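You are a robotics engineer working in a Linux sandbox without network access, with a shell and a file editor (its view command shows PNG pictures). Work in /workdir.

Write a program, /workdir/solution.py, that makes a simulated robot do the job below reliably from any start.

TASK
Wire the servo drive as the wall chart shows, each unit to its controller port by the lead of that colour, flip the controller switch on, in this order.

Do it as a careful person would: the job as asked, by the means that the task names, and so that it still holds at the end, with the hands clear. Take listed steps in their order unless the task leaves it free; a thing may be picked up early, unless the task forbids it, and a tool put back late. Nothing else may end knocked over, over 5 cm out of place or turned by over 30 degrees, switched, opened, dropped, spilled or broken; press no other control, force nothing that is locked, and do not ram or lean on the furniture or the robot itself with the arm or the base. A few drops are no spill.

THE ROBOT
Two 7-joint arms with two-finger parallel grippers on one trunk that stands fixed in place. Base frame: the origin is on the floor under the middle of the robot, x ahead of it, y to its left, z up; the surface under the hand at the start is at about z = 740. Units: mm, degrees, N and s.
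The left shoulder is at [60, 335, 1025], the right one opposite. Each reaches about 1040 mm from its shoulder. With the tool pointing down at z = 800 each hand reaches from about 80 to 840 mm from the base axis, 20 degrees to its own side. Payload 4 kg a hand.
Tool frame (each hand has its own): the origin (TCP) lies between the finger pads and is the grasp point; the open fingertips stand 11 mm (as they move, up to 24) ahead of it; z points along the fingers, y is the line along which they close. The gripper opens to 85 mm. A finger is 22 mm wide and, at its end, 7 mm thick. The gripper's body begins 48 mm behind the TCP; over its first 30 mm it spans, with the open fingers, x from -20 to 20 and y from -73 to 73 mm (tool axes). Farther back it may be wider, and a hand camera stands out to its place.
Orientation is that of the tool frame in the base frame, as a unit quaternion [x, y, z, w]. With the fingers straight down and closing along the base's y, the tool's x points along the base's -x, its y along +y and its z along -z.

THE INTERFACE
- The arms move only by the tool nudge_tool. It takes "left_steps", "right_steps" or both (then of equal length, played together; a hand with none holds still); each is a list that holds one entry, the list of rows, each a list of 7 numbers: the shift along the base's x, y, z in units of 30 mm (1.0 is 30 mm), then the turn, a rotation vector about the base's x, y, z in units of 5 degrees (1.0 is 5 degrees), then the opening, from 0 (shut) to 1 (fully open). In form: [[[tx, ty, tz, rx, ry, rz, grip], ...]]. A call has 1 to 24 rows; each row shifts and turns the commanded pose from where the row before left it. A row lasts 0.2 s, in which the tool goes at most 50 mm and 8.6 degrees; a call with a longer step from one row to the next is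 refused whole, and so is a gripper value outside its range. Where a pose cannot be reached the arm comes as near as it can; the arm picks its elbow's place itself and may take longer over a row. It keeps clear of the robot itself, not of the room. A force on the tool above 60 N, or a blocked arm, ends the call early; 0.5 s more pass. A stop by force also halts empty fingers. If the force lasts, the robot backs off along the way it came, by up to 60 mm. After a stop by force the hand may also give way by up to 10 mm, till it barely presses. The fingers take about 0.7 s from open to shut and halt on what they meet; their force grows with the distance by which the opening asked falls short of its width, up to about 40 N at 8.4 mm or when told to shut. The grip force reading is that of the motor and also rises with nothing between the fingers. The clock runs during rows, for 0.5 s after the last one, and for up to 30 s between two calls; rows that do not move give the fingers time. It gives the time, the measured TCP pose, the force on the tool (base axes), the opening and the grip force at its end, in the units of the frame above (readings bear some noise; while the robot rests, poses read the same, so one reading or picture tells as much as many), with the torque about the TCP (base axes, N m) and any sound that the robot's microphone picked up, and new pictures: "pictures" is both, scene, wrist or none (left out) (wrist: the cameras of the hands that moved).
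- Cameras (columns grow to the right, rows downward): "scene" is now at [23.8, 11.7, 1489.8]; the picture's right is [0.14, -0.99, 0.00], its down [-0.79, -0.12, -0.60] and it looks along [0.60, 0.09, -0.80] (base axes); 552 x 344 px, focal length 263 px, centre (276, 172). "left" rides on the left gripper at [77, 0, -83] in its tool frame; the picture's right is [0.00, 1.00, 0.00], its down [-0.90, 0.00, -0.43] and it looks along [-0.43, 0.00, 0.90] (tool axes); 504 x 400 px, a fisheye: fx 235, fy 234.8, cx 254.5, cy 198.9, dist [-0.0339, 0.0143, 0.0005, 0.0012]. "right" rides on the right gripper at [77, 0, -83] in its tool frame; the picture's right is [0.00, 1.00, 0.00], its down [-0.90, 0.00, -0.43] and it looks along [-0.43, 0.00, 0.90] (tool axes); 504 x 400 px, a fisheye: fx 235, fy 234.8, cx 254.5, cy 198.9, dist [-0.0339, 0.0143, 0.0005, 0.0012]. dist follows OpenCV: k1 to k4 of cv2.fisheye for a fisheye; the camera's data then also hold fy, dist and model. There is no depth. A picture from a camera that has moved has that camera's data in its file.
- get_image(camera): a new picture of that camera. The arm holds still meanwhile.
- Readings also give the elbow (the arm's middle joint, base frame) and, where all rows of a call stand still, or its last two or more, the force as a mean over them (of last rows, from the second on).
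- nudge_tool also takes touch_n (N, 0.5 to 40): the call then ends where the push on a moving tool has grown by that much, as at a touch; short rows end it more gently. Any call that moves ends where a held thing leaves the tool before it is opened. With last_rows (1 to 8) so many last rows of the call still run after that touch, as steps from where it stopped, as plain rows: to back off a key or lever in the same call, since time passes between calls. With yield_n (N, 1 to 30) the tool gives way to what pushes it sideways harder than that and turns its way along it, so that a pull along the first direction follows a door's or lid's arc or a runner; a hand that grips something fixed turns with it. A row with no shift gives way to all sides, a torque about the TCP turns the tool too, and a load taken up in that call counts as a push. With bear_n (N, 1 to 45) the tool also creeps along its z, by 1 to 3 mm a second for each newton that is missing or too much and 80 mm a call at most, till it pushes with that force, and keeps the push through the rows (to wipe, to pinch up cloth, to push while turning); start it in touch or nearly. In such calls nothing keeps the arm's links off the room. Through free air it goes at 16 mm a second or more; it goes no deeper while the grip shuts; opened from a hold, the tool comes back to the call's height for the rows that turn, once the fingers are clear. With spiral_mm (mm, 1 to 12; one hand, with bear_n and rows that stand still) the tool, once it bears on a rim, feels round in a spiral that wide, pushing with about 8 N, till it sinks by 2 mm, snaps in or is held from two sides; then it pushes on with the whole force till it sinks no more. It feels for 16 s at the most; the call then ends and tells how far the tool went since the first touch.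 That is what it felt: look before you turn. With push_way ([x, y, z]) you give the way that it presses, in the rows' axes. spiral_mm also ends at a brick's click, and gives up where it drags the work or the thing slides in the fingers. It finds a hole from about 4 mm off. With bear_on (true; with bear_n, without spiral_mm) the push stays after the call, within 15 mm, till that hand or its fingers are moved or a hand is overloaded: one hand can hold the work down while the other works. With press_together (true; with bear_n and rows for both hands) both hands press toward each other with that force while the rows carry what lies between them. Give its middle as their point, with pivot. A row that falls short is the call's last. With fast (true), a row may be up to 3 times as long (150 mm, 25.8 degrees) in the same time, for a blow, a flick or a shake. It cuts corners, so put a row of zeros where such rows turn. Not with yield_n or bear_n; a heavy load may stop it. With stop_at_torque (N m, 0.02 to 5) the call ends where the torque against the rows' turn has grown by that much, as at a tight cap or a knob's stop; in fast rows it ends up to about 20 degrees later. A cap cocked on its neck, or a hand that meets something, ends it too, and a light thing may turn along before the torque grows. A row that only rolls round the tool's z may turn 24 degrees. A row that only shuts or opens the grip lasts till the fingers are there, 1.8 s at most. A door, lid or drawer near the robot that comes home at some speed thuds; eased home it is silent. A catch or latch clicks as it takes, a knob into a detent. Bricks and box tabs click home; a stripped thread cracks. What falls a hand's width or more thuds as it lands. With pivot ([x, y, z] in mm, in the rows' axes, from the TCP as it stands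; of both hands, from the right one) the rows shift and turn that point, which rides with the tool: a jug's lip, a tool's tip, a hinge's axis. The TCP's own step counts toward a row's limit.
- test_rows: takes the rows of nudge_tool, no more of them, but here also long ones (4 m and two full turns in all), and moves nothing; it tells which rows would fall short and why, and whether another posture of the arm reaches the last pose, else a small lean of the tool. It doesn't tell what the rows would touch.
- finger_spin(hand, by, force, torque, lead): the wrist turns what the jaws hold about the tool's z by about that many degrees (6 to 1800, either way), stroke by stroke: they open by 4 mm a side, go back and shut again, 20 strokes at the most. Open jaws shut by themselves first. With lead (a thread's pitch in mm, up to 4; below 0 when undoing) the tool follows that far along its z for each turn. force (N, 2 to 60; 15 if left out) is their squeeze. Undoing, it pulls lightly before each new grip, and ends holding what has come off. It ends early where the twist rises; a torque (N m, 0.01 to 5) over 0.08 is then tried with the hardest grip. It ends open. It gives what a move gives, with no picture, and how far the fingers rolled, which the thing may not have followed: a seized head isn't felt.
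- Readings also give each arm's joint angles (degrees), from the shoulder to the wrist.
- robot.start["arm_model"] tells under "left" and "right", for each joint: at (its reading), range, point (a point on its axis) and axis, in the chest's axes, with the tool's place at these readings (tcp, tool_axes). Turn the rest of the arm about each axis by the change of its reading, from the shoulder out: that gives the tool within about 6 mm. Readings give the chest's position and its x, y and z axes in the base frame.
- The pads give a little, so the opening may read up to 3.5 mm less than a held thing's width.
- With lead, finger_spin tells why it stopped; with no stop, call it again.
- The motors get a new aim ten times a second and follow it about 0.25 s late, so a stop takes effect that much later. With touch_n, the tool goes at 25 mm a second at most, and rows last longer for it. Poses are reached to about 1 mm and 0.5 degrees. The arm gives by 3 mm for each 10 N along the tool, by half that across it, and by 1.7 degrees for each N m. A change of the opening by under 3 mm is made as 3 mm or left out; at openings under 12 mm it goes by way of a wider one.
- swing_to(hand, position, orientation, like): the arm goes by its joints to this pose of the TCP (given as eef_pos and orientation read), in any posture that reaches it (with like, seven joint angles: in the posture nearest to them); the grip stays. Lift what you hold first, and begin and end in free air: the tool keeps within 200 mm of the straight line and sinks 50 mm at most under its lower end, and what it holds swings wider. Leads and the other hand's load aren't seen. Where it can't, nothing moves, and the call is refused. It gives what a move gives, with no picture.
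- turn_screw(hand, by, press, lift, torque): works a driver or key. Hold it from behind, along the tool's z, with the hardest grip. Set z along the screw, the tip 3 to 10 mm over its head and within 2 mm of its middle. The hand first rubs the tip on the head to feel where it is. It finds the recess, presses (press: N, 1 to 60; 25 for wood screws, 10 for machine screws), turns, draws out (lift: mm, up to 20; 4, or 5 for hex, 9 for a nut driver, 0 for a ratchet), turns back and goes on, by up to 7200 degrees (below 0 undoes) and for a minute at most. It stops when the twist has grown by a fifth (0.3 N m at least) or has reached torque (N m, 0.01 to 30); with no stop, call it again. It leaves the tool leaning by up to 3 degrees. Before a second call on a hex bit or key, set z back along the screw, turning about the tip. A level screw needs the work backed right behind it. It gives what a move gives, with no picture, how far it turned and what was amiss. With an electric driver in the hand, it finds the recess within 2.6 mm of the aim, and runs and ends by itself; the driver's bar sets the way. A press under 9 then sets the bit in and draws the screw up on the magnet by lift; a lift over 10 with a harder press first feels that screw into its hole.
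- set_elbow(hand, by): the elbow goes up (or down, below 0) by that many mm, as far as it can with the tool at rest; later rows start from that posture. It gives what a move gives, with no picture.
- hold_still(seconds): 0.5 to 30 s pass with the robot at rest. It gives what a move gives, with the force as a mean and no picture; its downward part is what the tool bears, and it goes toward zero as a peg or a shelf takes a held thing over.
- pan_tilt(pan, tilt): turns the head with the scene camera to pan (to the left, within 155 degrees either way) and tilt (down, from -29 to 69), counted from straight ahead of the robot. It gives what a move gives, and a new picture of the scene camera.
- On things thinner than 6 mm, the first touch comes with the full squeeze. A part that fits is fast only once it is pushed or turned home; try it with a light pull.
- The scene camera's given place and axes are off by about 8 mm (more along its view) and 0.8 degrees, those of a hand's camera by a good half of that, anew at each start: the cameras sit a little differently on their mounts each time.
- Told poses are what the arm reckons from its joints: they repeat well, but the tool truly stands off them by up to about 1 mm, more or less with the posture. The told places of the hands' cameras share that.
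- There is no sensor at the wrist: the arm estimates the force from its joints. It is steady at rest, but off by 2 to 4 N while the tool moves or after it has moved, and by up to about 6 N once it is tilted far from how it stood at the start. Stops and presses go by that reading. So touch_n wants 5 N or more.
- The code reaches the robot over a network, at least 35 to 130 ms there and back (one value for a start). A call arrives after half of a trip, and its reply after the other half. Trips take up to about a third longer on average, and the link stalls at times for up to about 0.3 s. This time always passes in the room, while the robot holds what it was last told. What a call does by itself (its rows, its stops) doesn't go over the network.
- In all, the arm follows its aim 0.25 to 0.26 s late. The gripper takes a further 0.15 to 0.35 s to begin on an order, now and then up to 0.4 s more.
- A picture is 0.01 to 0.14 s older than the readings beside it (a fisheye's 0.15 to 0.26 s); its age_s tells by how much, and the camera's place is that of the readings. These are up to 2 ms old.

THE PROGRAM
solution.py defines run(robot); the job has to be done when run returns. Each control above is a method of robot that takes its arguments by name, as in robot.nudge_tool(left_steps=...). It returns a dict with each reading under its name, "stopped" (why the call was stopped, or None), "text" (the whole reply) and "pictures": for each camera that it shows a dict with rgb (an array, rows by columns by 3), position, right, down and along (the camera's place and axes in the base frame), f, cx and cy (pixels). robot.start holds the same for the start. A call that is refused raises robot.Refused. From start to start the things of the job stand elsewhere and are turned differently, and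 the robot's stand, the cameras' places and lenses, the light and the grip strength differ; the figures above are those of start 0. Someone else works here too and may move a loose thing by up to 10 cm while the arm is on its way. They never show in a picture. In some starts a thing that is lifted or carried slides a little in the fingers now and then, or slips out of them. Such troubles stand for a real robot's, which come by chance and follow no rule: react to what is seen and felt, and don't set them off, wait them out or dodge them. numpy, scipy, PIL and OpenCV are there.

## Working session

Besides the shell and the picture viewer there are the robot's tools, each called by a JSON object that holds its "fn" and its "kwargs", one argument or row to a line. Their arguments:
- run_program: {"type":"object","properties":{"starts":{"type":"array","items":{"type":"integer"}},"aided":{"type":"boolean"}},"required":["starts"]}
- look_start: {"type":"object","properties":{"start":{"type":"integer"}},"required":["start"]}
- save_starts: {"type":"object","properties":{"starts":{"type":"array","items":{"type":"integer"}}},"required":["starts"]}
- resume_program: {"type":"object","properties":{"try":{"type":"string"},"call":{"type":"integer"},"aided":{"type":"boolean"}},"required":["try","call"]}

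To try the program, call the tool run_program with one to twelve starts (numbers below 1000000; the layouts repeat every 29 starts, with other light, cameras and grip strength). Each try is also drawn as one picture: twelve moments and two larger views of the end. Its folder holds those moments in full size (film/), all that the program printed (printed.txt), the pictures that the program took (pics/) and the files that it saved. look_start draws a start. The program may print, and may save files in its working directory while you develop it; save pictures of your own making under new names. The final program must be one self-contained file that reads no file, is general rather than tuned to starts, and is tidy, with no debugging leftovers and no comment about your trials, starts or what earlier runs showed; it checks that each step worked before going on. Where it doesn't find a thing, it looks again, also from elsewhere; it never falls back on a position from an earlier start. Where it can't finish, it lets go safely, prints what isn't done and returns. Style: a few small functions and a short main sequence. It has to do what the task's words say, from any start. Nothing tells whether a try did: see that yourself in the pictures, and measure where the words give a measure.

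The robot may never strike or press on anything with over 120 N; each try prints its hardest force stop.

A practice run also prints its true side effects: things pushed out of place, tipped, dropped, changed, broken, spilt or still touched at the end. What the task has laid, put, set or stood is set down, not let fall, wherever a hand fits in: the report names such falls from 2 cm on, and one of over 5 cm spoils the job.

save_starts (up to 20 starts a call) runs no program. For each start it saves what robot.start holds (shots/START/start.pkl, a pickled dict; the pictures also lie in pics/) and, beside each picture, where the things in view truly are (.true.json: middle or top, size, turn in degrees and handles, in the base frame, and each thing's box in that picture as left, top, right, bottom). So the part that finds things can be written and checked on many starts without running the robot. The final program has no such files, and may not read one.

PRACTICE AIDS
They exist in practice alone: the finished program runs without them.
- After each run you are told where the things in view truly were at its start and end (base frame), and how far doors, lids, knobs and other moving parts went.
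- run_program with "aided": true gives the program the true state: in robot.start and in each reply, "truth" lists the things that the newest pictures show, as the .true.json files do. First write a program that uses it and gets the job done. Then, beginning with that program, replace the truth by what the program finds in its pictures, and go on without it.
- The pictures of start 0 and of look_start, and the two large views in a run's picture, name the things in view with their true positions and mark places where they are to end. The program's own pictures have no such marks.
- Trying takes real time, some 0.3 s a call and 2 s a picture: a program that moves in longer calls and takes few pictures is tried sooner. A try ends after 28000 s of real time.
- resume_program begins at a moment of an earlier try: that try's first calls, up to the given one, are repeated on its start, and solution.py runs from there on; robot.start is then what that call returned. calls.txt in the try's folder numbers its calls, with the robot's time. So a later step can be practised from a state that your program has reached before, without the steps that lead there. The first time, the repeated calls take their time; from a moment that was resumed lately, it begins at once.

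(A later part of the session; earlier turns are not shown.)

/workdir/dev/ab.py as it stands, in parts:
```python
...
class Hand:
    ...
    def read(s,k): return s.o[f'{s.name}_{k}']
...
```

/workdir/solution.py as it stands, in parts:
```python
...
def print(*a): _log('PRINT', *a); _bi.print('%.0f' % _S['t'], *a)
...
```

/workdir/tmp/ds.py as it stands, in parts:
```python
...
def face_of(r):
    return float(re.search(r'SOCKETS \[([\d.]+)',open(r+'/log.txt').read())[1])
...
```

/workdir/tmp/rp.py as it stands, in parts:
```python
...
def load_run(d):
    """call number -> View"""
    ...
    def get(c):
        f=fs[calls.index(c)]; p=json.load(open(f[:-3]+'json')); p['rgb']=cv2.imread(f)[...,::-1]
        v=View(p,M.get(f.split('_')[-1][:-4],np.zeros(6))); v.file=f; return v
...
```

{"fn": "run_program", "kwargs": {
  "starts": [134,161,170,148,164,159,154,153,168,165,149,142],
  "aided": false
}}

```text
start 134: the program ran to its end; ended at 1438 s after 1108 calls; force stops 0; side effects: none; picture: runs/021_start134/film.png
truly, at the start (base frame, mm): black lead middle [358.0, -104.0, 744.0]; black plug middle [493.0, -49.0, 748.0], turned -88.0 degrees; black plug middle [487.0, -156.0, 748.0], turned -86.0 degrees; yellow lead middle [356.0, 343.0, 743.0]; yellow plug middle [443.0, 442.0, 748.0], turned -54.0 degrees; yellow plug middle [507.0, 353.0, 748.0], turned -54.0 degrees; blue lead middle [320.0, 231.0, 743.0]; blue plug middle [438.0, 298.0, 747.0], turned -84.0 degrees; blue plug middle [449.0, 188.0, 747.0], turned -84.0 degrees; green lead middle [344.0, -286.0, 743.0]; green plug middle [463.0, -225.0, 747.0], turned -87.0 degrees; green plug middle [468.0, -335.0, 747.0], turned -87.0 degrees; red lead middle [366.0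, -91.0, 744.0]; red plug middle [466.0, 1.0, 747.0], turned -71.0 degrees; red plug middle [499.0, -105.0, 747.0], turned -76.0 degrees; controller switch middle [615.0, 10.0, 848.0], turned to 0.0 degrees (shut 0.0, open 90.0)
truly, at the end (base frame, mm): black lead middle [449.0, 203.0, 760.0]; black plug middle [577.0, 270.0, 786.0], turned -90.0 degrees; black plug middle [577.0, 150.0, 786.0], turned -90.0 degrees; yellow lead middle [471.0, 264.0, 767.0]; yellow plug middle [577.0, 405.0, 786.0], turned -90.0 degrees; yellow plug middle [577.0, 110.0, 786.0], turned -90.0 degrees; blue lead middle [452.0, -22.0, 761.0]; blue plug middle [568.0, 70.0, 786.0], turned -90.0 degrees; blue plug middle [568.0, -115.0, 786.0], turned -89.0 degrees; green lead middle [466.0, -112.0, 762.0]; green plug middle [567.0, 30.0, 786.0], turned -90.0 degrees; green plug middle [567.0, -220.0, 786.0], turned -90.0 degrees; red lead middle [472.0, -151.0, 761.0]; red plug middle [567.0, -10.0, 786.0], turned -90.0 degrees; red plug middle [567.0, -302.0, 786.0], turned -90.0 degrees; controller switch middle [615.0, 10.0, 848.0], turned to 90.0 degrees (shut 0.0, open 90.0)
truly, parts that move: controller switch turns from 0 (shut) to 90 (open) degrees: 0 at the start, 0 to 90 on the way, 90 at the end
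975 Making room: the fingers did not close on the black plug alone.

start 161: the program ran to its end; ended at 1956 s after 1476 calls; force stops 0; side effects: none; picture: runs/021_start161/film.png
truly, at the start (base frame, mm): black lead middle [475.0, -260.0, 743.0]; black plug middle [581.0, -193.0, 748.0], turned -68.0 degrees; black plug middle [623.0, -294.0, 748.0], turned -68.0 degrees; yellow lead middle [463.0, 317.0, 743.0]; yellow plug middle [604.0, 296.0, 748.0], turned -121.0 degrees; yellow plug middle [548.0, 201.0, 748.0], turned -121.0 degrees; blue lead middle [470.0, 61.0, 744.0]; blue plug middle [591.0, 138.0, 747.0], turned -79.0 degrees; blue plug middle [593.0, 26.0, 747.0], turned -78.0 degrees; green lead middle [378.0, -359.0, 742.0]; green plug middle [449.0, -246.0, 747.0], turned -56.0 degrees; green plug middle [510.0, -338.0, 747.0], turned -56.0 degrees; red lead middle [486.0, -50.0, 744.0]; red plug middle [607.0, -19.0, 747.0], turned -101.0 degrees; red plug middle [606.0, -123.0, 747.0], turned -101.0 degrees; controller switch middle [715.0, -140.0, 848.0], turned to 0.0 degrees (shut 0.0, open 90.0)
truly, at the end (base frame, mm): black lead middle [552.0, 79.0, 759.0]; black plug middle [677.0, 120.0, 786.0], turned -90.0 degrees; black plug middle [677.0, 0.0, 786.0], turned -90.0 degrees; yellow lead middle [570.0, 111.0, 766.0]; yellow plug middle [677.0, 255.0, 786.0], turned -90.0 degrees; yellow plug middle [677.0, -40.0, 786.0], turned -90.0 degrees; blue lead middle [566.0, -187.0, 768.0]; blue plug middle [668.0, -80.0, 786.0], turned -90.0 degrees; blue plug middle [668.0, -265.0, 785.0], turned -90.0 degrees; green lead middle [561.0, -247.0, 759.0]; green plug middle [667.0, -120.0, 785.0],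 turned -114.0 degrees; green plug middle [667.0, -370.0, 786.0], turned -90.0 degrees; red lead middle [574.0, -305.0, 760.0]; red plug middle [666.0, -160.0, 785.0], turned -90.0 degrees; red plug middle [667.0, -452.0, 785.0], turned -90.0 degrees; controller switch middle [715.0, -140.0, 848.0], turned to 90.0 degrees (shut 0.0, open 90.0)
truly, parts that move: controller switch turns from 0 (shut) to 90 (open) degrees: 0 at the start, 0 to 90 on the way, 90 at the end
161 Making room: the black plug has no room round it.
696 Making room: the green plug has no room round it.
707 Making room: the black plug has no room round it.
714 Making room: the yellow plug has no room round it.
860 Making room: the red plug has no room round it.
1063 Looking again: the red plug did not go in.
1198 Making room: the fingers did not close on the blue plug alone.
1648 Making room: the yellow plug has no room round it.
1660 Looking again: the fingers met something on their way down.

start 170: the program ran to its end; ended at 1648 s after 1362 calls; force stops 0; side effects: none; picture: runs/021_start170/film.png
truly, at the start (base frame, mm): black lead middle [383.0, -231.0, 744.0]; black plug middle [520.0, -195.0, 748.0], turned -95.0 degrees; black plug middle [509.0, -308.0, 748.0], turned -101.0 degrees; yellow lead middle [367.0, 97.0, 743.0]; yellow plug middle [462.0, 183.0, 748.0], turned -80.0 degrees; yellow plug middle [528.0, 76.0, 748.0], turned -79.0 degrees; blue lead middle [383.0, 91.0, 744.0]; blue plug middle [515.0, 129.0, 747.0], turned -97.0 degrees; blue plug middle [496.0, 20.0, 747.0], turned -98.0 degrees; green lead middle [281.0, -314.0, 743.0]; green plug middle [415.0, -326.0, 747.0], turned -117.0 degrees; green plug middle [360.0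, -421.0, 747.0], turned -123.0 degrees; red lead middle [384.0, -225.0, 745.0]; red plug middle [493.0, -143.0, 747.0], turned -84.0 degrees; red plug middle [513.0, -256.0, 747.0], turned -76.0 degrees; controller switch middle [615.0, -140.0, 848.0], turned to 0.0 degrees (shut 0.0, open 90.0)
truly, at the end (base frame, mm): black lead middle [448.0, 54.0, 761.0]; black plug middle [577.0, 120.0, 786.0], turned -90.0 degrees; black plug middle [577.0, 0.0, 786.0], turned -90.0 degrees; yellow lead middle [480.0, 91.0, 760.0]; yellow plug middle [577.0, 255.0, 786.0], turned -90.0 degrees; yellow plug middle [577.0, -40.0, 786.0], turned -90.0 degrees; blue lead middle [469.0, -133.0, 764.0]; blue plug middle [568.0, -80.0, 786.0], turned -90.0 degrees; blue plug middle [568.0, -265.0, 786.0], turned -90.0 degrees; green lead middle [461.0, -245.0, 760.0]; green plug middle [567.0, -120.0, 786.0], turned -90.0 degrees; green plug middle [566.0, -370.0, 785.0], turned -90.0 degrees; red lead middle [472.0, -301.0, 767.0]; red plug middle [567.0, -452.0, 786.0], turned -90.0 degrees; red plug middle [567.0, -160.0, 786.0], turned 90.0 degrees; controller switch middle [615.0, -140.0, 848.0], turned to 90.0 degrees (shut 0.0, open 90.0)
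truly, parts that move: controller switch turns from 0 (shut) to 90 (open) degrees: 0 at the start, 0 to 90 on the way, 90 at the end
355 Making room: the black plug has no room round it.
862 Making room: the blue plug has no room round it.
867 Making room: the black plug has no room round it.
872 Making room: the yellow plug has no room round it.
928 Making room: the blue plug has no room round it.
938 Making room: the black plug has no room round it.
1070 Making room: the black plug has no room round it.
1128 Making room: the black plug has no room round it.

start 148: the program ran to its end; ended at 1566 s after 1300 calls; force stops 0; side effects: none; picture: runs/021_start148/film.png
truly, at the start (base frame, mm): black lead middle [420.0, -264.0, 743.0]; black plug middle [536.0, -182.0, 748.0], turned -78.0 degrees; black plug middle [561.0, -289.0, 748.0], turned -77.0 degrees; yellow lead middle [394.0, 172.0, 743.0]; yellow plug middle [526.0, 229.0, 748.0], turned -89.0 degrees; yellow plug middle [527.0, 119.0, 748.0], turned -89.0 degrees; blue lead middle [360.0, -8.0, 743.0]; blue plug middle [483.0, 48.0, 747.0], turned -89.0 degrees; blue plug middle [484.0, -62.0, 747.0], turned -89.0 degrees; green lead middle [362.0, -413.0, 743.0]; green plug middle [468.0, -332.0, 747.0], turned -77.0 degrees; green plug middle [493.0, -439.0, 747.0], turned -77.0 degrees; red lead middle [399.0, -176.0, 744.0]; red plug middle [521.0, -124.0, 747.0], turned -90.0 degrees; red plug middle [521.0, -234.0, 747.0], turned -90.0 degrees; controller switch middle [665.0, -140.0, 848.0], turned to 0.0 degrees (shut 0.0, open 90.0)
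truly, at the end (base frame, mm): black lead middle [519.0, 11.0, 762.0]; black plug middle [627.0, 120.0, 786.0], turned -90.0 degrees; black plug middle [627.0, 0.0, 786.0], turned -90.0 degrees; yellow lead middle [521.0, 108.0, 762.0]; yellow plug middle [627.0, 255.0, 786.0], turned -90.0 degrees; yellow plug middle [627.0, -40.0, 786.0], turned -90.0 degrees; blue lead middle [506.0, -153.0, 762.0]; blue plug middle [618.0, -80.0, 786.0], turned -90.0 degrees; blue plug middle [618.0, -265.0, 786.0], turned -90.0 degrees; green lead middle [511.0, -246.0, 760.0]; green plug middle [617.0, -120.0, 786.0], turned -90.0 degrees; green plug middle [617.0, -370.0, 786.0], turned -90.0 degrees; red lead middle [521.0, -302.0, 766.0]; red plug middle [617.0, -452.0, 786.0], turned 90.0 degrees; red plug middle [616.0, -160.0, 785.0], turned -13.0 degrees; controller switch middle [665.0, -140.0, 848.0], turned to 90.0 degrees (shut 0.0, open 90.0)
truly, parts that move: controller switch turns from 0 (shut) to 90 (open) degrees: 0 at the start, 0 to 90 on the way, 90 at the end
298 Making room: the fingers met something on their way down.
307 Looking again: the fingers met something on their way down.
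701 Making room: the red plug has no room round it.
706 Making room: the blue plug has no room round it.
984 Making room: the black plug has no room round it.
1042 Making room: the black plug has no room round it.
1048 Making room: the yellow plug has no room round it.

start 164: the program ran to its end; ended at 1678 s after 1281 calls; force stops 0; side effects: none; picture: runs/021_start164/film.png
truly, at the start (base frame, mm): black lead middle [453.0, -55.0, 743.0]; black plug middle [594.0, -75.0, 748.0], turned -118.0 degrees; black plug middle [541.0, -170.0, 748.0], turned -121.0 degrees; yellow lead middle [475.0, 223.0, 743.0]; yellow plug middle [593.0, 304.0, 748.0], turned -78.0 degrees; yellow plug middle [616.0, 197.0, 748.0], turned -78.0 degrees; blue lead middle [403.0, 68.0, 743.0]; blue plug middle [521.0, 132.0, 747.0], turned -84.0 degrees; blue plug middle [534.0, 26.0, 747.0], turned -91.0 degrees; green lead middle [416.0, -288.0, 743.0]; green plug middle [547.0, -257.0, 747.0], turned -101.0 degrees; green plug middle [526.0, -365.0, 747.0], turned -101.0 degrees; red lead middle [511.0, -67.0, 744.0]; red plug middle [634.0, -18.0, 747.0], turned -98.0 degrees; red plug middle [631.0, -130.0, 747.0], turned -93.0 degrees; controller switch middle [715.0, -40.0, 848.0], turned to 0.0 degrees (shut 0.0, open 90.0)
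truly, at the end (base frame, mm): black lead middle [551.0, 147.0, 758.0]; black plug middle [677.0, 220.0, 786.0], turned -90.0 degrees; black plug middle [677.0, 100.0, 786.0], turned -90.0 degrees; yellow lead middle [570.0, 208.0, 765.0]; yellow plug middle [677.0, 355.0, 786.0], turned -90.0 degrees; yellow plug middle [677.0, 60.0, 786.0], turned -90.0 degrees; blue lead middle [551.0, -72.0, 762.0]; blue plug middle [668.0, 20.0, 786.0], turned -90.0 degrees; blue plug middle [668.0, -165.0, 786.0], turned -90.0 degrees; green lead middle [561.0, -145.0, 760.0]; green plug middle [667.0, -20.0, 786.0], turned -90.0 degrees; green plug middle [667.0, -270.0, 785.0], turned -90.0 degrees; red lead middle [599.0, -189.0, 764.0]; red plug middle [667.0, -352.0, 785.0], turned -90.0 degrees; red plug middle [667.0, -60.0, 786.0], turned -90.0 degrees; controller switch middle [715.0, -40.0, 848.0], turned to 90.0 degrees (shut 0.0, open 90.0)
truly, parts that move: controller switch turns from 0 (shut) to 90 (open) degrees: 0 at the start, 0 to 90 on the way, 90 at the end
376 Making room: the black plug has no room round it.
438 Making room: the black plug has no room round it.
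719 Making room: the red plug has no room round it.
975 Making room: the blue plug has no room round it.

start 159: the program ran to its end; ended at 2515 s after 1983 calls; force stops 0; side effects: none; picture: runs/021_start159/film.png
truly, at the start (base frame, mm): black lead middle [444.0, -213.0, 744.0]; black plug middle [568.0, -141.0, 748.0], turned -81.0 degrees; black plug middle [581.0, -251.0, 748.0], turned -85.0 degrees; yellow lead middle [452.0, 379.0, 743.0]; yellow plug middle [596.0, 372.0, 748.0], turned -115.0 degrees; yellow plug middle [549.0, 272.0, 748.0], turned -115.0 degrees; blue lead middle [425.0, 118.0, 743.0]; blue plug middle [548.0, 176.0, 747.0], turned -89.0 degrees; blue plug middle [550.0, 66.0, 747.0], turned -89.0 degrees; green lead middle [466.0, -328.0, 744.0]; green plug middle [600.0, -323.0, 747.0], turned -111.0 degrees; green plug middle [558.0, -425.0, 747.0], turned -111.0 degrees; red lead middle [504.0, -14.0, 743.0]; red plug middle [635.0, 13.0, 747.0], turned -103.0 degrees; red plug middle [611.0, -95.0, 747.0], turned -103.0 degrees; controller switch middle [715.0, -90.0, 848.0], turned to 0.0 degrees (shut 0.0, open 90.0)
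truly, at the end (base frame, mm): black lead middle [616.0, 43.0, 781.0]; black plug middle [677.0, 170.0, 786.0], turned 11.0 degrees; black plug middle [677.0, 50.0, 786.0], turned 131.0 degrees; yellow lead middle [571.0, 158.0, 761.0]; yellow plug middle [677.0, 305.0, 786.0], turned -90.0 degrees; yellow plug middle [677.0, 10.0, 786.0], turned -90.0 degrees; blue lead middle [559.0, -134.0, 763.0]; blue plug middle [668.0, -30.0, 786.0], turned -90.0 degrees; blue plug middle [668.0, -215.0, 786.0], turned -90.0 degrees; green lead middle [571.0, -175.0, 772.0]; green plug middle [667.0, -70.0, 785.0], turned -90.0 degrees; green plug middle [667.0, -320.0, 785.0], turned -90.0 degrees; red lead middle [573.0, -242.0, 766.0]; red plug middle [667.0, -110.0, 786.0], turned -90.0 degrees; red plug middle [667.0, -402.0, 785.0], turned -90.0 degrees; controller switch middle [715.0, -90.0, 848.0], turned to 89.8 degrees (shut 0.0, open 90.0)
truly, parts that move: controller switch turns from 0 (shut) to 90 (open) degrees: 0 at the start, 0 to 89.8 on the way, 89.8 at the end
241 Making room: the black plug has no room round it.
303 Making room: the black plug has no room round it.
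364 Making room: the black plug has no room round it.
426 Making room: the black plug has no room round it.
924 Making room: the blue plug is not clear to see.
939 Looking again: the fingers met something on their way down.
981 Making room: the blue plug has no room round it.
1096 Looking again: the blue plug did not go in.
1136 Making room: the blue plug has no room round it.
1268 Making room: the blue plug has no room round it.
1339 Making room: the fingers did not close on the blue plug alone.
1493 Looking again: the blue plug did not go in.
1618 Looking again: the black plug did not go in.
1710 Looking again: the black plug did not go in.
2219 Making room: the blue plug has no room round it.

start 154: the program ran to its end; ended at 1683 s after 1301 calls; force stops 0; side effects: none; picture: runs/021_start154/film.png
truly, at the start (base frame, mm): black lead middle [469.0, -92.0, 744.0]; black plug middle [574.0, -2.0, 748.0], turned -78.0 degrees; black plug middle [618.0, -112.0, 748.0], turned -78.0 degrees; yellow lead middle [470.0, 399.0, 743.0]; yellow plug middle [546.0, 520.0, 748.0], turned -54.0 degrees; yellow plug middle [610.0, 431.0, 748.0], turned -54.0 degrees; blue lead middle [381.0, 206.0, 743.0]; blue plug middle [504.0, 267.0, 747.0], turned -87.0 degrees; blue plug middle [506.0, 156.0, 747.0], turned -87.0 degrees; green lead middle [476.0, -93.0, 744.0]; green plug middle [605.0, -55.0, 747.0], turned -94.0 degrees; green plug middle [590.0, -163.0, 747.0], turned -97.0 degrees; red lead middle [479.0, 152.0, 743.0]; red plug middle [608.0, 191.0, 747.0], turned -97.0 degrees; red plug middle [593.0, 82.0, 747.0], turned -97.0 degrees; controller switch middle [715.0, 60.0, 848.0], turned to 0.0 degrees (shut 0.0, open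 90.0)
truly, at the end (base frame, mm): black lead middle [590.0, 192.0, 770.0]; black plug middle [677.0, 320.0, 786.0], turned -90.0 degrees; black plug middle [677.0, 200.0, 786.0], turned -64.0 degrees; yellow lead middle [571.0, 308.0, 762.0]; yellow plug middle [677.0, 455.0, 786.0], turned -90.0 degrees; yellow plug middle [677.0, 160.0, 786.0], turned -90.0 degrees; blue lead middle [586.0, 78.0, 770.0]; blue plug middle [668.0, 120.0, 786.0], turned -90.0 degrees; blue plug middle [668.0, -65.0, 786.0], turned -90.0 degrees; green lead middle [602.0, -4.0, 774.0]; green plug middle [667.0, -169.0, 786.0], turned -91.0 degrees; green plug middle [667.0, 80.0, 785.0], turned -90.0 degrees; red lead middle [579.0, -88.0, 759.0]; red plug middle [667.0, 40.0, 786.0], turned -90.0 degrees; red plug middle [667.0, -252.0, 786.0], turned -90.0 degrees; controller switch middle [715.0, 60.0, 848.0], turned to 89.9 degrees (shut 0.0, open 90.0)
truly, parts that move: controller switch turns from 0 (shut) to 90 (open) degrees: 0 at the start, 0 to 90 on the way, 89.9 at the end
240 Making room: the black plug has no room round it.
301 Making room: the black plug has no room round it.
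363 Making room: the black plug has no room round it.
833 Making room: the blue plug has no room round it.
968 Making room: the blue plug has no room round it.
1034 Making room: the blue plug has no room round it.

start 153: the program ran to its end; ended at 1580 s after 1240 calls; force stops 0; side effects: none; picture: runs/021_start153/film.png
truly, at the start (base frame, mm): black lead middle [392.0, -129.0, 744.0]; black plug middle [526.0, -77.0, 748.0], turned -92.0 degrees; black plug middle [523.0, -187.0, 748.0], turned -95.0 degrees; yellow lead middle [400.0, 250.0, 744.0]; yellow plug middle [488.0, 364.0, 748.0], turned -60.0 degrees; yellow plug middle [542.0, 268.0, 748.0], turned -61.0 degrees; blue lead middle [415.0, 133.0, 745.0]; blue plug middle [552.0, 119.0, 747.0], turned -120.0 degrees; blue plug middle [490.0, 17.0, 747.0], turned -121.0 degrees; green lead middle [449.0, -162.0, 743.0]; green plug middle [583.0, -148.0, 747.0], turned -108.0 degrees; green plug middle [546.0, -252.0, 747.0], turned -106.0 degrees; red lead middle [411.0, 19.0, 743.0]; red plug middle [536.0, 71.0, 747.0], turned -95.0 degrees; red plug middle [530.0, -40.0, 747.0], turned -93.0 degrees; controller switch middle [665.0, -40.0, 848.0], turned to 0.0 degrees (shut 0.0, open 90.0)
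truly, at the end (base frame, mm): black lead middle [500.0, 153.0, 758.0]; black plug middle [627.0, 220.0, 786.0], turned -90.0 degrees; black plug middle [627.0, 100.0, 786.0], turned -90.0 degrees; yellow lead middle [524.0, 199.0, 766.0]; yellow plug middle [627.0, 355.0, 786.0], turned -90.0 degrees; yellow plug middle [627.0, 60.0, 786.0], turned -90.0 degrees; blue lead middle [507.0, -54.0, 769.0]; blue plug middle [618.0, 20.0, 786.0], turned -90.0 degrees; blue plug middle [618.0, -165.0, 786.0], turned -90.0 degrees; green lead middle [514.0, -139.0, 757.0]; green plug middle [617.0, -20.0, 786.0], turned -90.0 degrees; green plug middle [617.0, -270.0, 785.0], turned -90.0 degrees; red lead middle [535.0, -187.0, 760.0]; red plug middle [617.0, -60.0, 785.0], turned -90.0 degrees; red plug middle [617.0, -352.0, 786.0], turned -90.0 degrees; controller switch middle [665.0, -40.0, 848.0], turned to 89.7 degrees (shut 0.0, open 90.0)
truly, parts that move: controller switch turns from 0 (shut) to 90 (open) degrees: 0 at the start, 0 to 90 on the way, 89.7 at the end
452 Making room: the red plug has no room round it.
760 Making room: the blue plug has no room round it.
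915 Looking again: the blue plug did not go in.
1260 Making room: the yellow plug has no room round it.

start 168: the program ran to its end; ended at 1754 s after 1396 calls; force stops 0; side effects: none; picture: runs/021_start168/film.png
truly, at the start (base frame, mm): black lead middle [434.0, -20.0, 744.0]; black plug middle [571.0, 21.0, 748.0], turned -95.0 degrees; black plug middle [560.0, -88.0, 748.0], turned -96.0 degrees; yellow lead middle [385.0, 433.0, 743.0]; yellow plug middle [511.0, 502.0, 748.0], turned -84.0 degrees; yellow plug middle [523.0, 393.0, 748.0], turned -84.0 degrees; blue lead middle [501.0, 201.0, 743.0]; blue plug middle [570.0, 318.0, 747.0], turned -54.0 degrees; blue plug middle [634.0, 229.0, 747.0], turned -54.0 degrees; green lead middle [358.0, -109.0, 742.0]; green plug middle [470.0, -36.0, 747.0], turned -84.0 degrees; green plug middle [487.0, -146.0, 747.0], turned -80.0 degrees; red lead middle [482.0, -3.0, 743.0]; red plug middle [581.0, 74.0, 747.0], turned -84.0 degrees; red plug middle [622.0, -37.0, 747.0], turned -82.0 degrees; controller switch middle [715.0, 60.0, 848.0], turned to 0.0 degrees (shut 0.0, open 90.0)
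truly, at the end (base frame, mm): black lead middle [551.0, 244.0, 759.0]; black plug middle [677.0, 320.0, 786.0], turned -90.0 degrees; black plug middle [677.0, 200.0, 786.0], turned -90.0 degrees; yellow lead middle [570.0, 308.0, 766.0]; yellow plug middle [677.0, 455.0, 786.0], turned -90.0 degrees; yellow plug middle [677.0, 160.0, 786.0], turned -90.0 degrees; blue lead middle [552.0, 28.0, 761.0]; blue plug middle [668.0, 120.0, 786.0], turned -90.0 degrees; blue plug middle [668.0, -65.0, 786.0], turned -90.0 degrees; green lead middle [612.0, -58.0, 776.0]; green plug middle [667.0, 80.0, 786.0], turned -89.0 degrees; green plug middle [667.0, -170.0, 786.0], turned -90.0 degrees; red lead middle [575.0, -118.0, 763.0]; red plug middle [667.0, 40.0, 786.0], turned -89.0 degrees; red plug middle [667.0, -252.0, 785.0], turned -90.0 degrees; controller switch middle [715.0, 60.0, 848.0], turned to 90.0 degrees (shut 0.0, open 90.0)
truly, parts that move: controller switch turns from 0 (shut) to 90 (open) degrees: 0 at the start, 0 to 90 on the way, 90 at the end
232 Making room: the black plug has no room round it.
293 Making room: the black plug has no room round it.
353 Making room: the black plug has no room round it.
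782 Making room: the red plug has no room round it.
991 Making room: the blue plug has no room round it.
1052 Making room: the blue plug has no room round it.

start 165: the program ran to its end; ended at 1510 s after 1227 calls; force stops 0; side effects: none; picture: runs/021_start165/film.png
truly, at the start (base frame, mm): black lead middle [382.0, -99.0, 743.0]; black plug middle [518.0, -51.0, 748.0], turned -95.0 degrees; black plug middle [511.0, -161.0, 748.0], turned -94.0 degrees; yellow lead middle [320.0, 301.0, 742.0]; yellow plug middle [458.0, 338.0, 748.0], turned -98.0 degrees; yellow plug middle [444.0, 229.0, 748.0], turned -98.0 degrees; blue lead middle [431.0, 159.0, 744.0]; blue plug middle [567.0, 192.0, 747.0], turned -105.0 degrees; blue plug middle [538.0, 86.0, 747.0], turned -105.0 degrees; green lead middle [343.0, -113.0, 744.0]; green plug middle [477.0, -112.0, 747.0], turned -110.0 degrees; green plug middle [433.0, -211.0, 747.0], turned -115.0 degrees; red lead middle [424.0, 79.0, 743.0]; red plug middle [550.0, 127.0, 747.0], turned -94.0 degrees; red plug middle [543.0, 17.0, 747.0], turned -94.0 degrees; controller switch middle [665.0, 10.0, 848.0], turned to 0.0 degrees (shut 0.0, open 90.0)
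truly, at the end (base frame, mm): black lead middle [502.0, 192.0, 759.0]; black plug middle [627.0, 270.0, 786.0], turned -90.0 degrees; black plug middle [627.0, 150.0, 786.0], turned -90.0 degrees; yellow lead middle [520.0, 258.0, 766.0]; yellow plug middle [627.0, 405.0, 786.0], turned -90.0 degrees; yellow plug middle [627.0, 110.0, 786.0], turned -90.0 degrees; blue lead middle [503.0, -31.0, 761.0]; blue plug middle [618.0, 70.0, 786.0], turned -90.0 degrees; blue plug middle [618.0, -115.0, 785.0], turned -90.0 degrees; green lead middle [511.0, -95.0, 761.0]; green plug middle [617.0, 30.0, 786.0], turned -91.0 degrees; green plug middle [617.0, -220.0, 785.0], turned -90.0 degrees; red lead middle [519.0, -157.0, 764.0]; red plug middle [617.0, -10.0, 785.0], turned -91.0 degrees; red plug middle [617.0, -302.0, 785.0], turned -90.0 degrees; controller switch middle [665.0, 10.0, 848.0], turned to 89.9 degrees (shut 0.0, open 90.0)
truly, parts that move: controller switch turns from 0 (shut) to 90 (open) degrees: 0 at the start, 0 to 89.9 on the way, 89.9 at the end
363 Making room: the black plug has no room round it.
372 Looking again: the fingers met something on their way down.
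411 Making room: the black plug has no room round it.
684 Making room: the red plug has no room round it.

start 149: the program ran to its end; ended at 2000 s after 1586 calls; force stops 0; side effects: none; picture: runs/021_start149/film.png
truly, at the start (base frame, mm): black lead middle [451.0, -160.0, 743.0]; black plug middle [566.0, -75.0, 748.0], turned -76.0 degrees; black plug middle [592.0, -182.0, 748.0], turned -76.0 degrees; yellow lead middle [403.0, 301.0, 743.0]; yellow plug middle [521.0, 382.0, 748.0], turned -78.0 degrees; yellow plug middle [544.0, 275.0, 748.0], turned -78.0 degrees; blue lead middle [396.0, 150.0, 744.0]; blue plug middle [532.0, 147.0, 748.0], turned -116.0 degrees; blue plug middle [485.0, 47.0, 747.0], turned -115.0 degrees; green lead middle [344.0, -176.0, 738.0]; green plug middle [476.0, -156.0, 748.0], turned -105.0 degrees; green plug middle [446.0, -262.0, 747.0], turned -105.0 degrees; red lead middle [500.0, 116.0, 743.0]; red plug middle [633.0, 101.0, 747.0], turned -121.0 degrees; red plug middle [577.0, 7.0, 747.0], turned -121.0 degrees; controller switch middle [715.0, -40.0, 848.0], turned to 0.0 degrees (shut 0.0, open 90.0)
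truly, at the end (base frame, mm): black lead middle [549.0, 154.0, 761.0]; black plug middle [677.0, 220.0, 786.0], turned -90.0 degrees; black plug middle [677.0, 100.0, 786.0], turned -90.0 degrees; yellow lead middle [597.0, 211.0, 779.0]; yellow plug middle [677.0, 355.0, 786.0], turned 90.0 degrees; yellow plug middle [677.0, 60.0, 786.0], turned 90.0 degrees; blue lead middle [552.0, -80.0, 762.0]; blue plug middle [668.0, 20.0, 786.0], turned -90.0 degrees; blue plug middle [668.0, -165.0, 786.0], turned -90.0 degrees; green lead middle [561.0, -148.0, 764.0]; green plug middle [667.0, -20.0, 786.0], turned -154.0 degrees; green plug middle [667.0, -270.0, 785.0], turned -90.0 degrees; red lead middle [570.0, -195.0, 765.0]; red plug middle [667.0, -60.0, 786.0], turned -90.0 degrees; red plug middle [667.0, -352.0, 786.0], turned -90.0 degrees; controller switch middle [715.0, -40.0, 848.0], turned to 89.9 degrees (shut 0.0, open 90.0)
truly, parts that move: controller switch turns from 0 (shut) to 90 (open) degrees: 0 at the start, 0 to 90 on the way, 89.9 at the end
234 Making room: the black plug has no room round it.
372 Making room: the fingers met something on their way down.
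900 Making room: the blue plug has no room round it.
1030 Making room: the blue plug has no room round it.
1166 Looking again: the blue plug did not go in.
1202 Making room: the blue plug has no room round it.
1722 Looking again: the yellow plug did not go in.

start 142: the program ran to its end; ended at 1182 s after 931 calls; force stops 0; side effects: none; picture: runs/021_start142/film.png
truly, at the start (base frame, mm): black lead middle [373.0, -108.0, 745.0]; black plug middle [517.0, -78.0, 748.0], turned -102.0 degrees; black plug middle [488.0, -191.0, 748.0], turned -99.0 degrees; yellow lead middle [434.0, 375.0, 743.0]; yellow plug middle [572.0, 416.0, 748.0], turned -96.0 degrees; yellow plug middle [560.0, 306.0, 748.0], turned -96.0 degrees; blue lead middle [382.0, 214.0, 743.0]; blue plug middle [517.0, 227.0, 747.0], turned -109.0 degrees; blue plug middle [482.0, 122.0, 747.0], turned -109.0 degrees; green lead middle [458.0, -178.0, 743.0]; green plug middle [582.0, -127.0, 747.0], turned -92.0 degrees; green plug middle [579.0, -236.0, 747.0], turned -92.0 degrees; red lead middle [419.0, -9.0, 743.0]; red plug middle [524.0, 75.0, 747.0], turned -75.0 degrees; red plug middle [551.0, -32.0, 747.0], turned -76.0 degrees; controller switch middle [665.0, -40.0, 848.0], turned to 0.0 degrees (shut 0.0, open 90.0)
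truly, at the end (base frame, mm): black lead middle [500.0, 147.0, 759.0]; black plug middle [627.0, 220.0, 786.0], turned -90.0 degrees; black plug middle [627.0, 100.0, 786.0], turned -90.0 degrees; yellow lead middle [520.0, 208.0, 766.0]; yellow plug middle [627.0, 355.0, 786.0], turned -90.0 degrees; yellow plug middle [627.0, 60.0, 786.0], turned -90.0 degrees; blue lead middle [502.0, -73.0, 761.0]; blue plug middle [618.0, 20.0, 786.0], turned -90.0 degrees; blue plug middle [618.0, -165.0, 786.0], turned -90.0 degrees; green lead middle [515.0, -161.0, 762.0]; green plug middle [617.0, -20.0, 786.0], turned -90.0 degrees; green plug middle [617.0, -270.0, 785.0], turned -90.0 degrees; red lead middle [523.0, -199.0, 761.0]; red plug middle [617.0, -60.0, 786.0], turned -90.0 degrees; red plug middle [617.0, -352.0, 786.0], turned -90.0 degrees; controller switch middle [665.0, -40.0, 848.0], turned to 89.8 degrees (shut 0.0, open 90.0)
truly, parts that move: controller switch turns from 0 (shut) to 90 (open) degrees: 0 at the start, 0 to 89.8 on the way, 89.8 at the end
```

```bash
cd /workdir && cat > tmp/t4.py <<'E'
exec(open('tmp/ds.py').read())
ims=[]
for st,y in((159,110),(149,-20),(148,-160)):
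    r='runs/021_start%d'%st; calls,get=load_run(r); f=face_of(r); V=[get(c) for c in calls[-4:]]
    v=min(V,key=lambda v:abs(v.origin[1]-y)); ims.append(cv2.resize(v.data['rgb'][:170,60:450],None,fx=2,fy=2,interpolation=cv2.INTER_CUBIC)[::-1,::-1])
cv2.imwrite('tmp/a.png',np.vstack(ims)[...,::-1])
E
python3 tmp/t4.py
```

```text
(no output)
```

View /workdir/tmp/a.png

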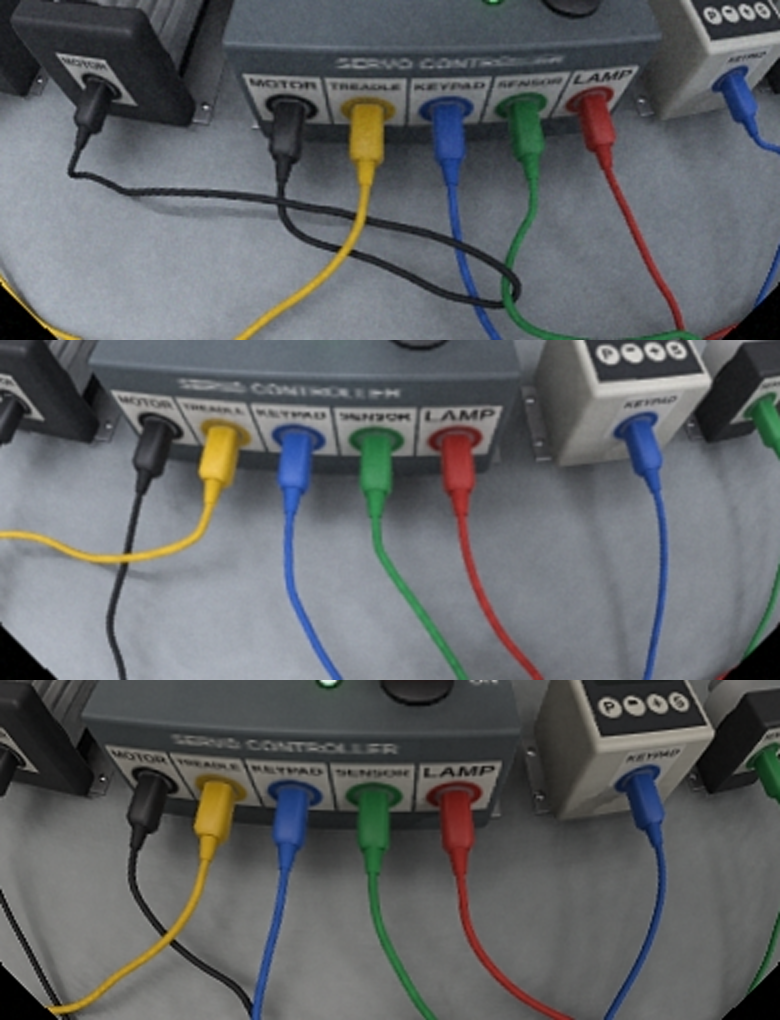

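```bash
cd /workdir && cat build.sh && ./build.sh final && wc -l solution.py && awk 'length>120' solution.py | wc -l && python3 -c "import ast;ast.parse(open('solution.py').read());print('ok')" && grep -n "open(\|pickle\|truth\|imwrite\|print(" solution.py
```

```text
#!/bin/sh
cat src/p1_view.py src/p2_sockets.py src/p3_leads.py src/p4_hand.py src/p5_work.py src/p6_main.py > solution.py
[ "$1" = final ] || cat src/dbg.py $1 >> solution.py
python3 -m py_compile solution.py && wc -l solution.py
962 solution.py
962 solution.py
0
ok
856:        print(f'Making room: {trouble}.')
877:            print(f'Looking again: {trouble}.')
958:        print(f'Not done: {trouble}. Leads not wired: {", ".join(unwired) or "none"}. The switch is not on.')
```

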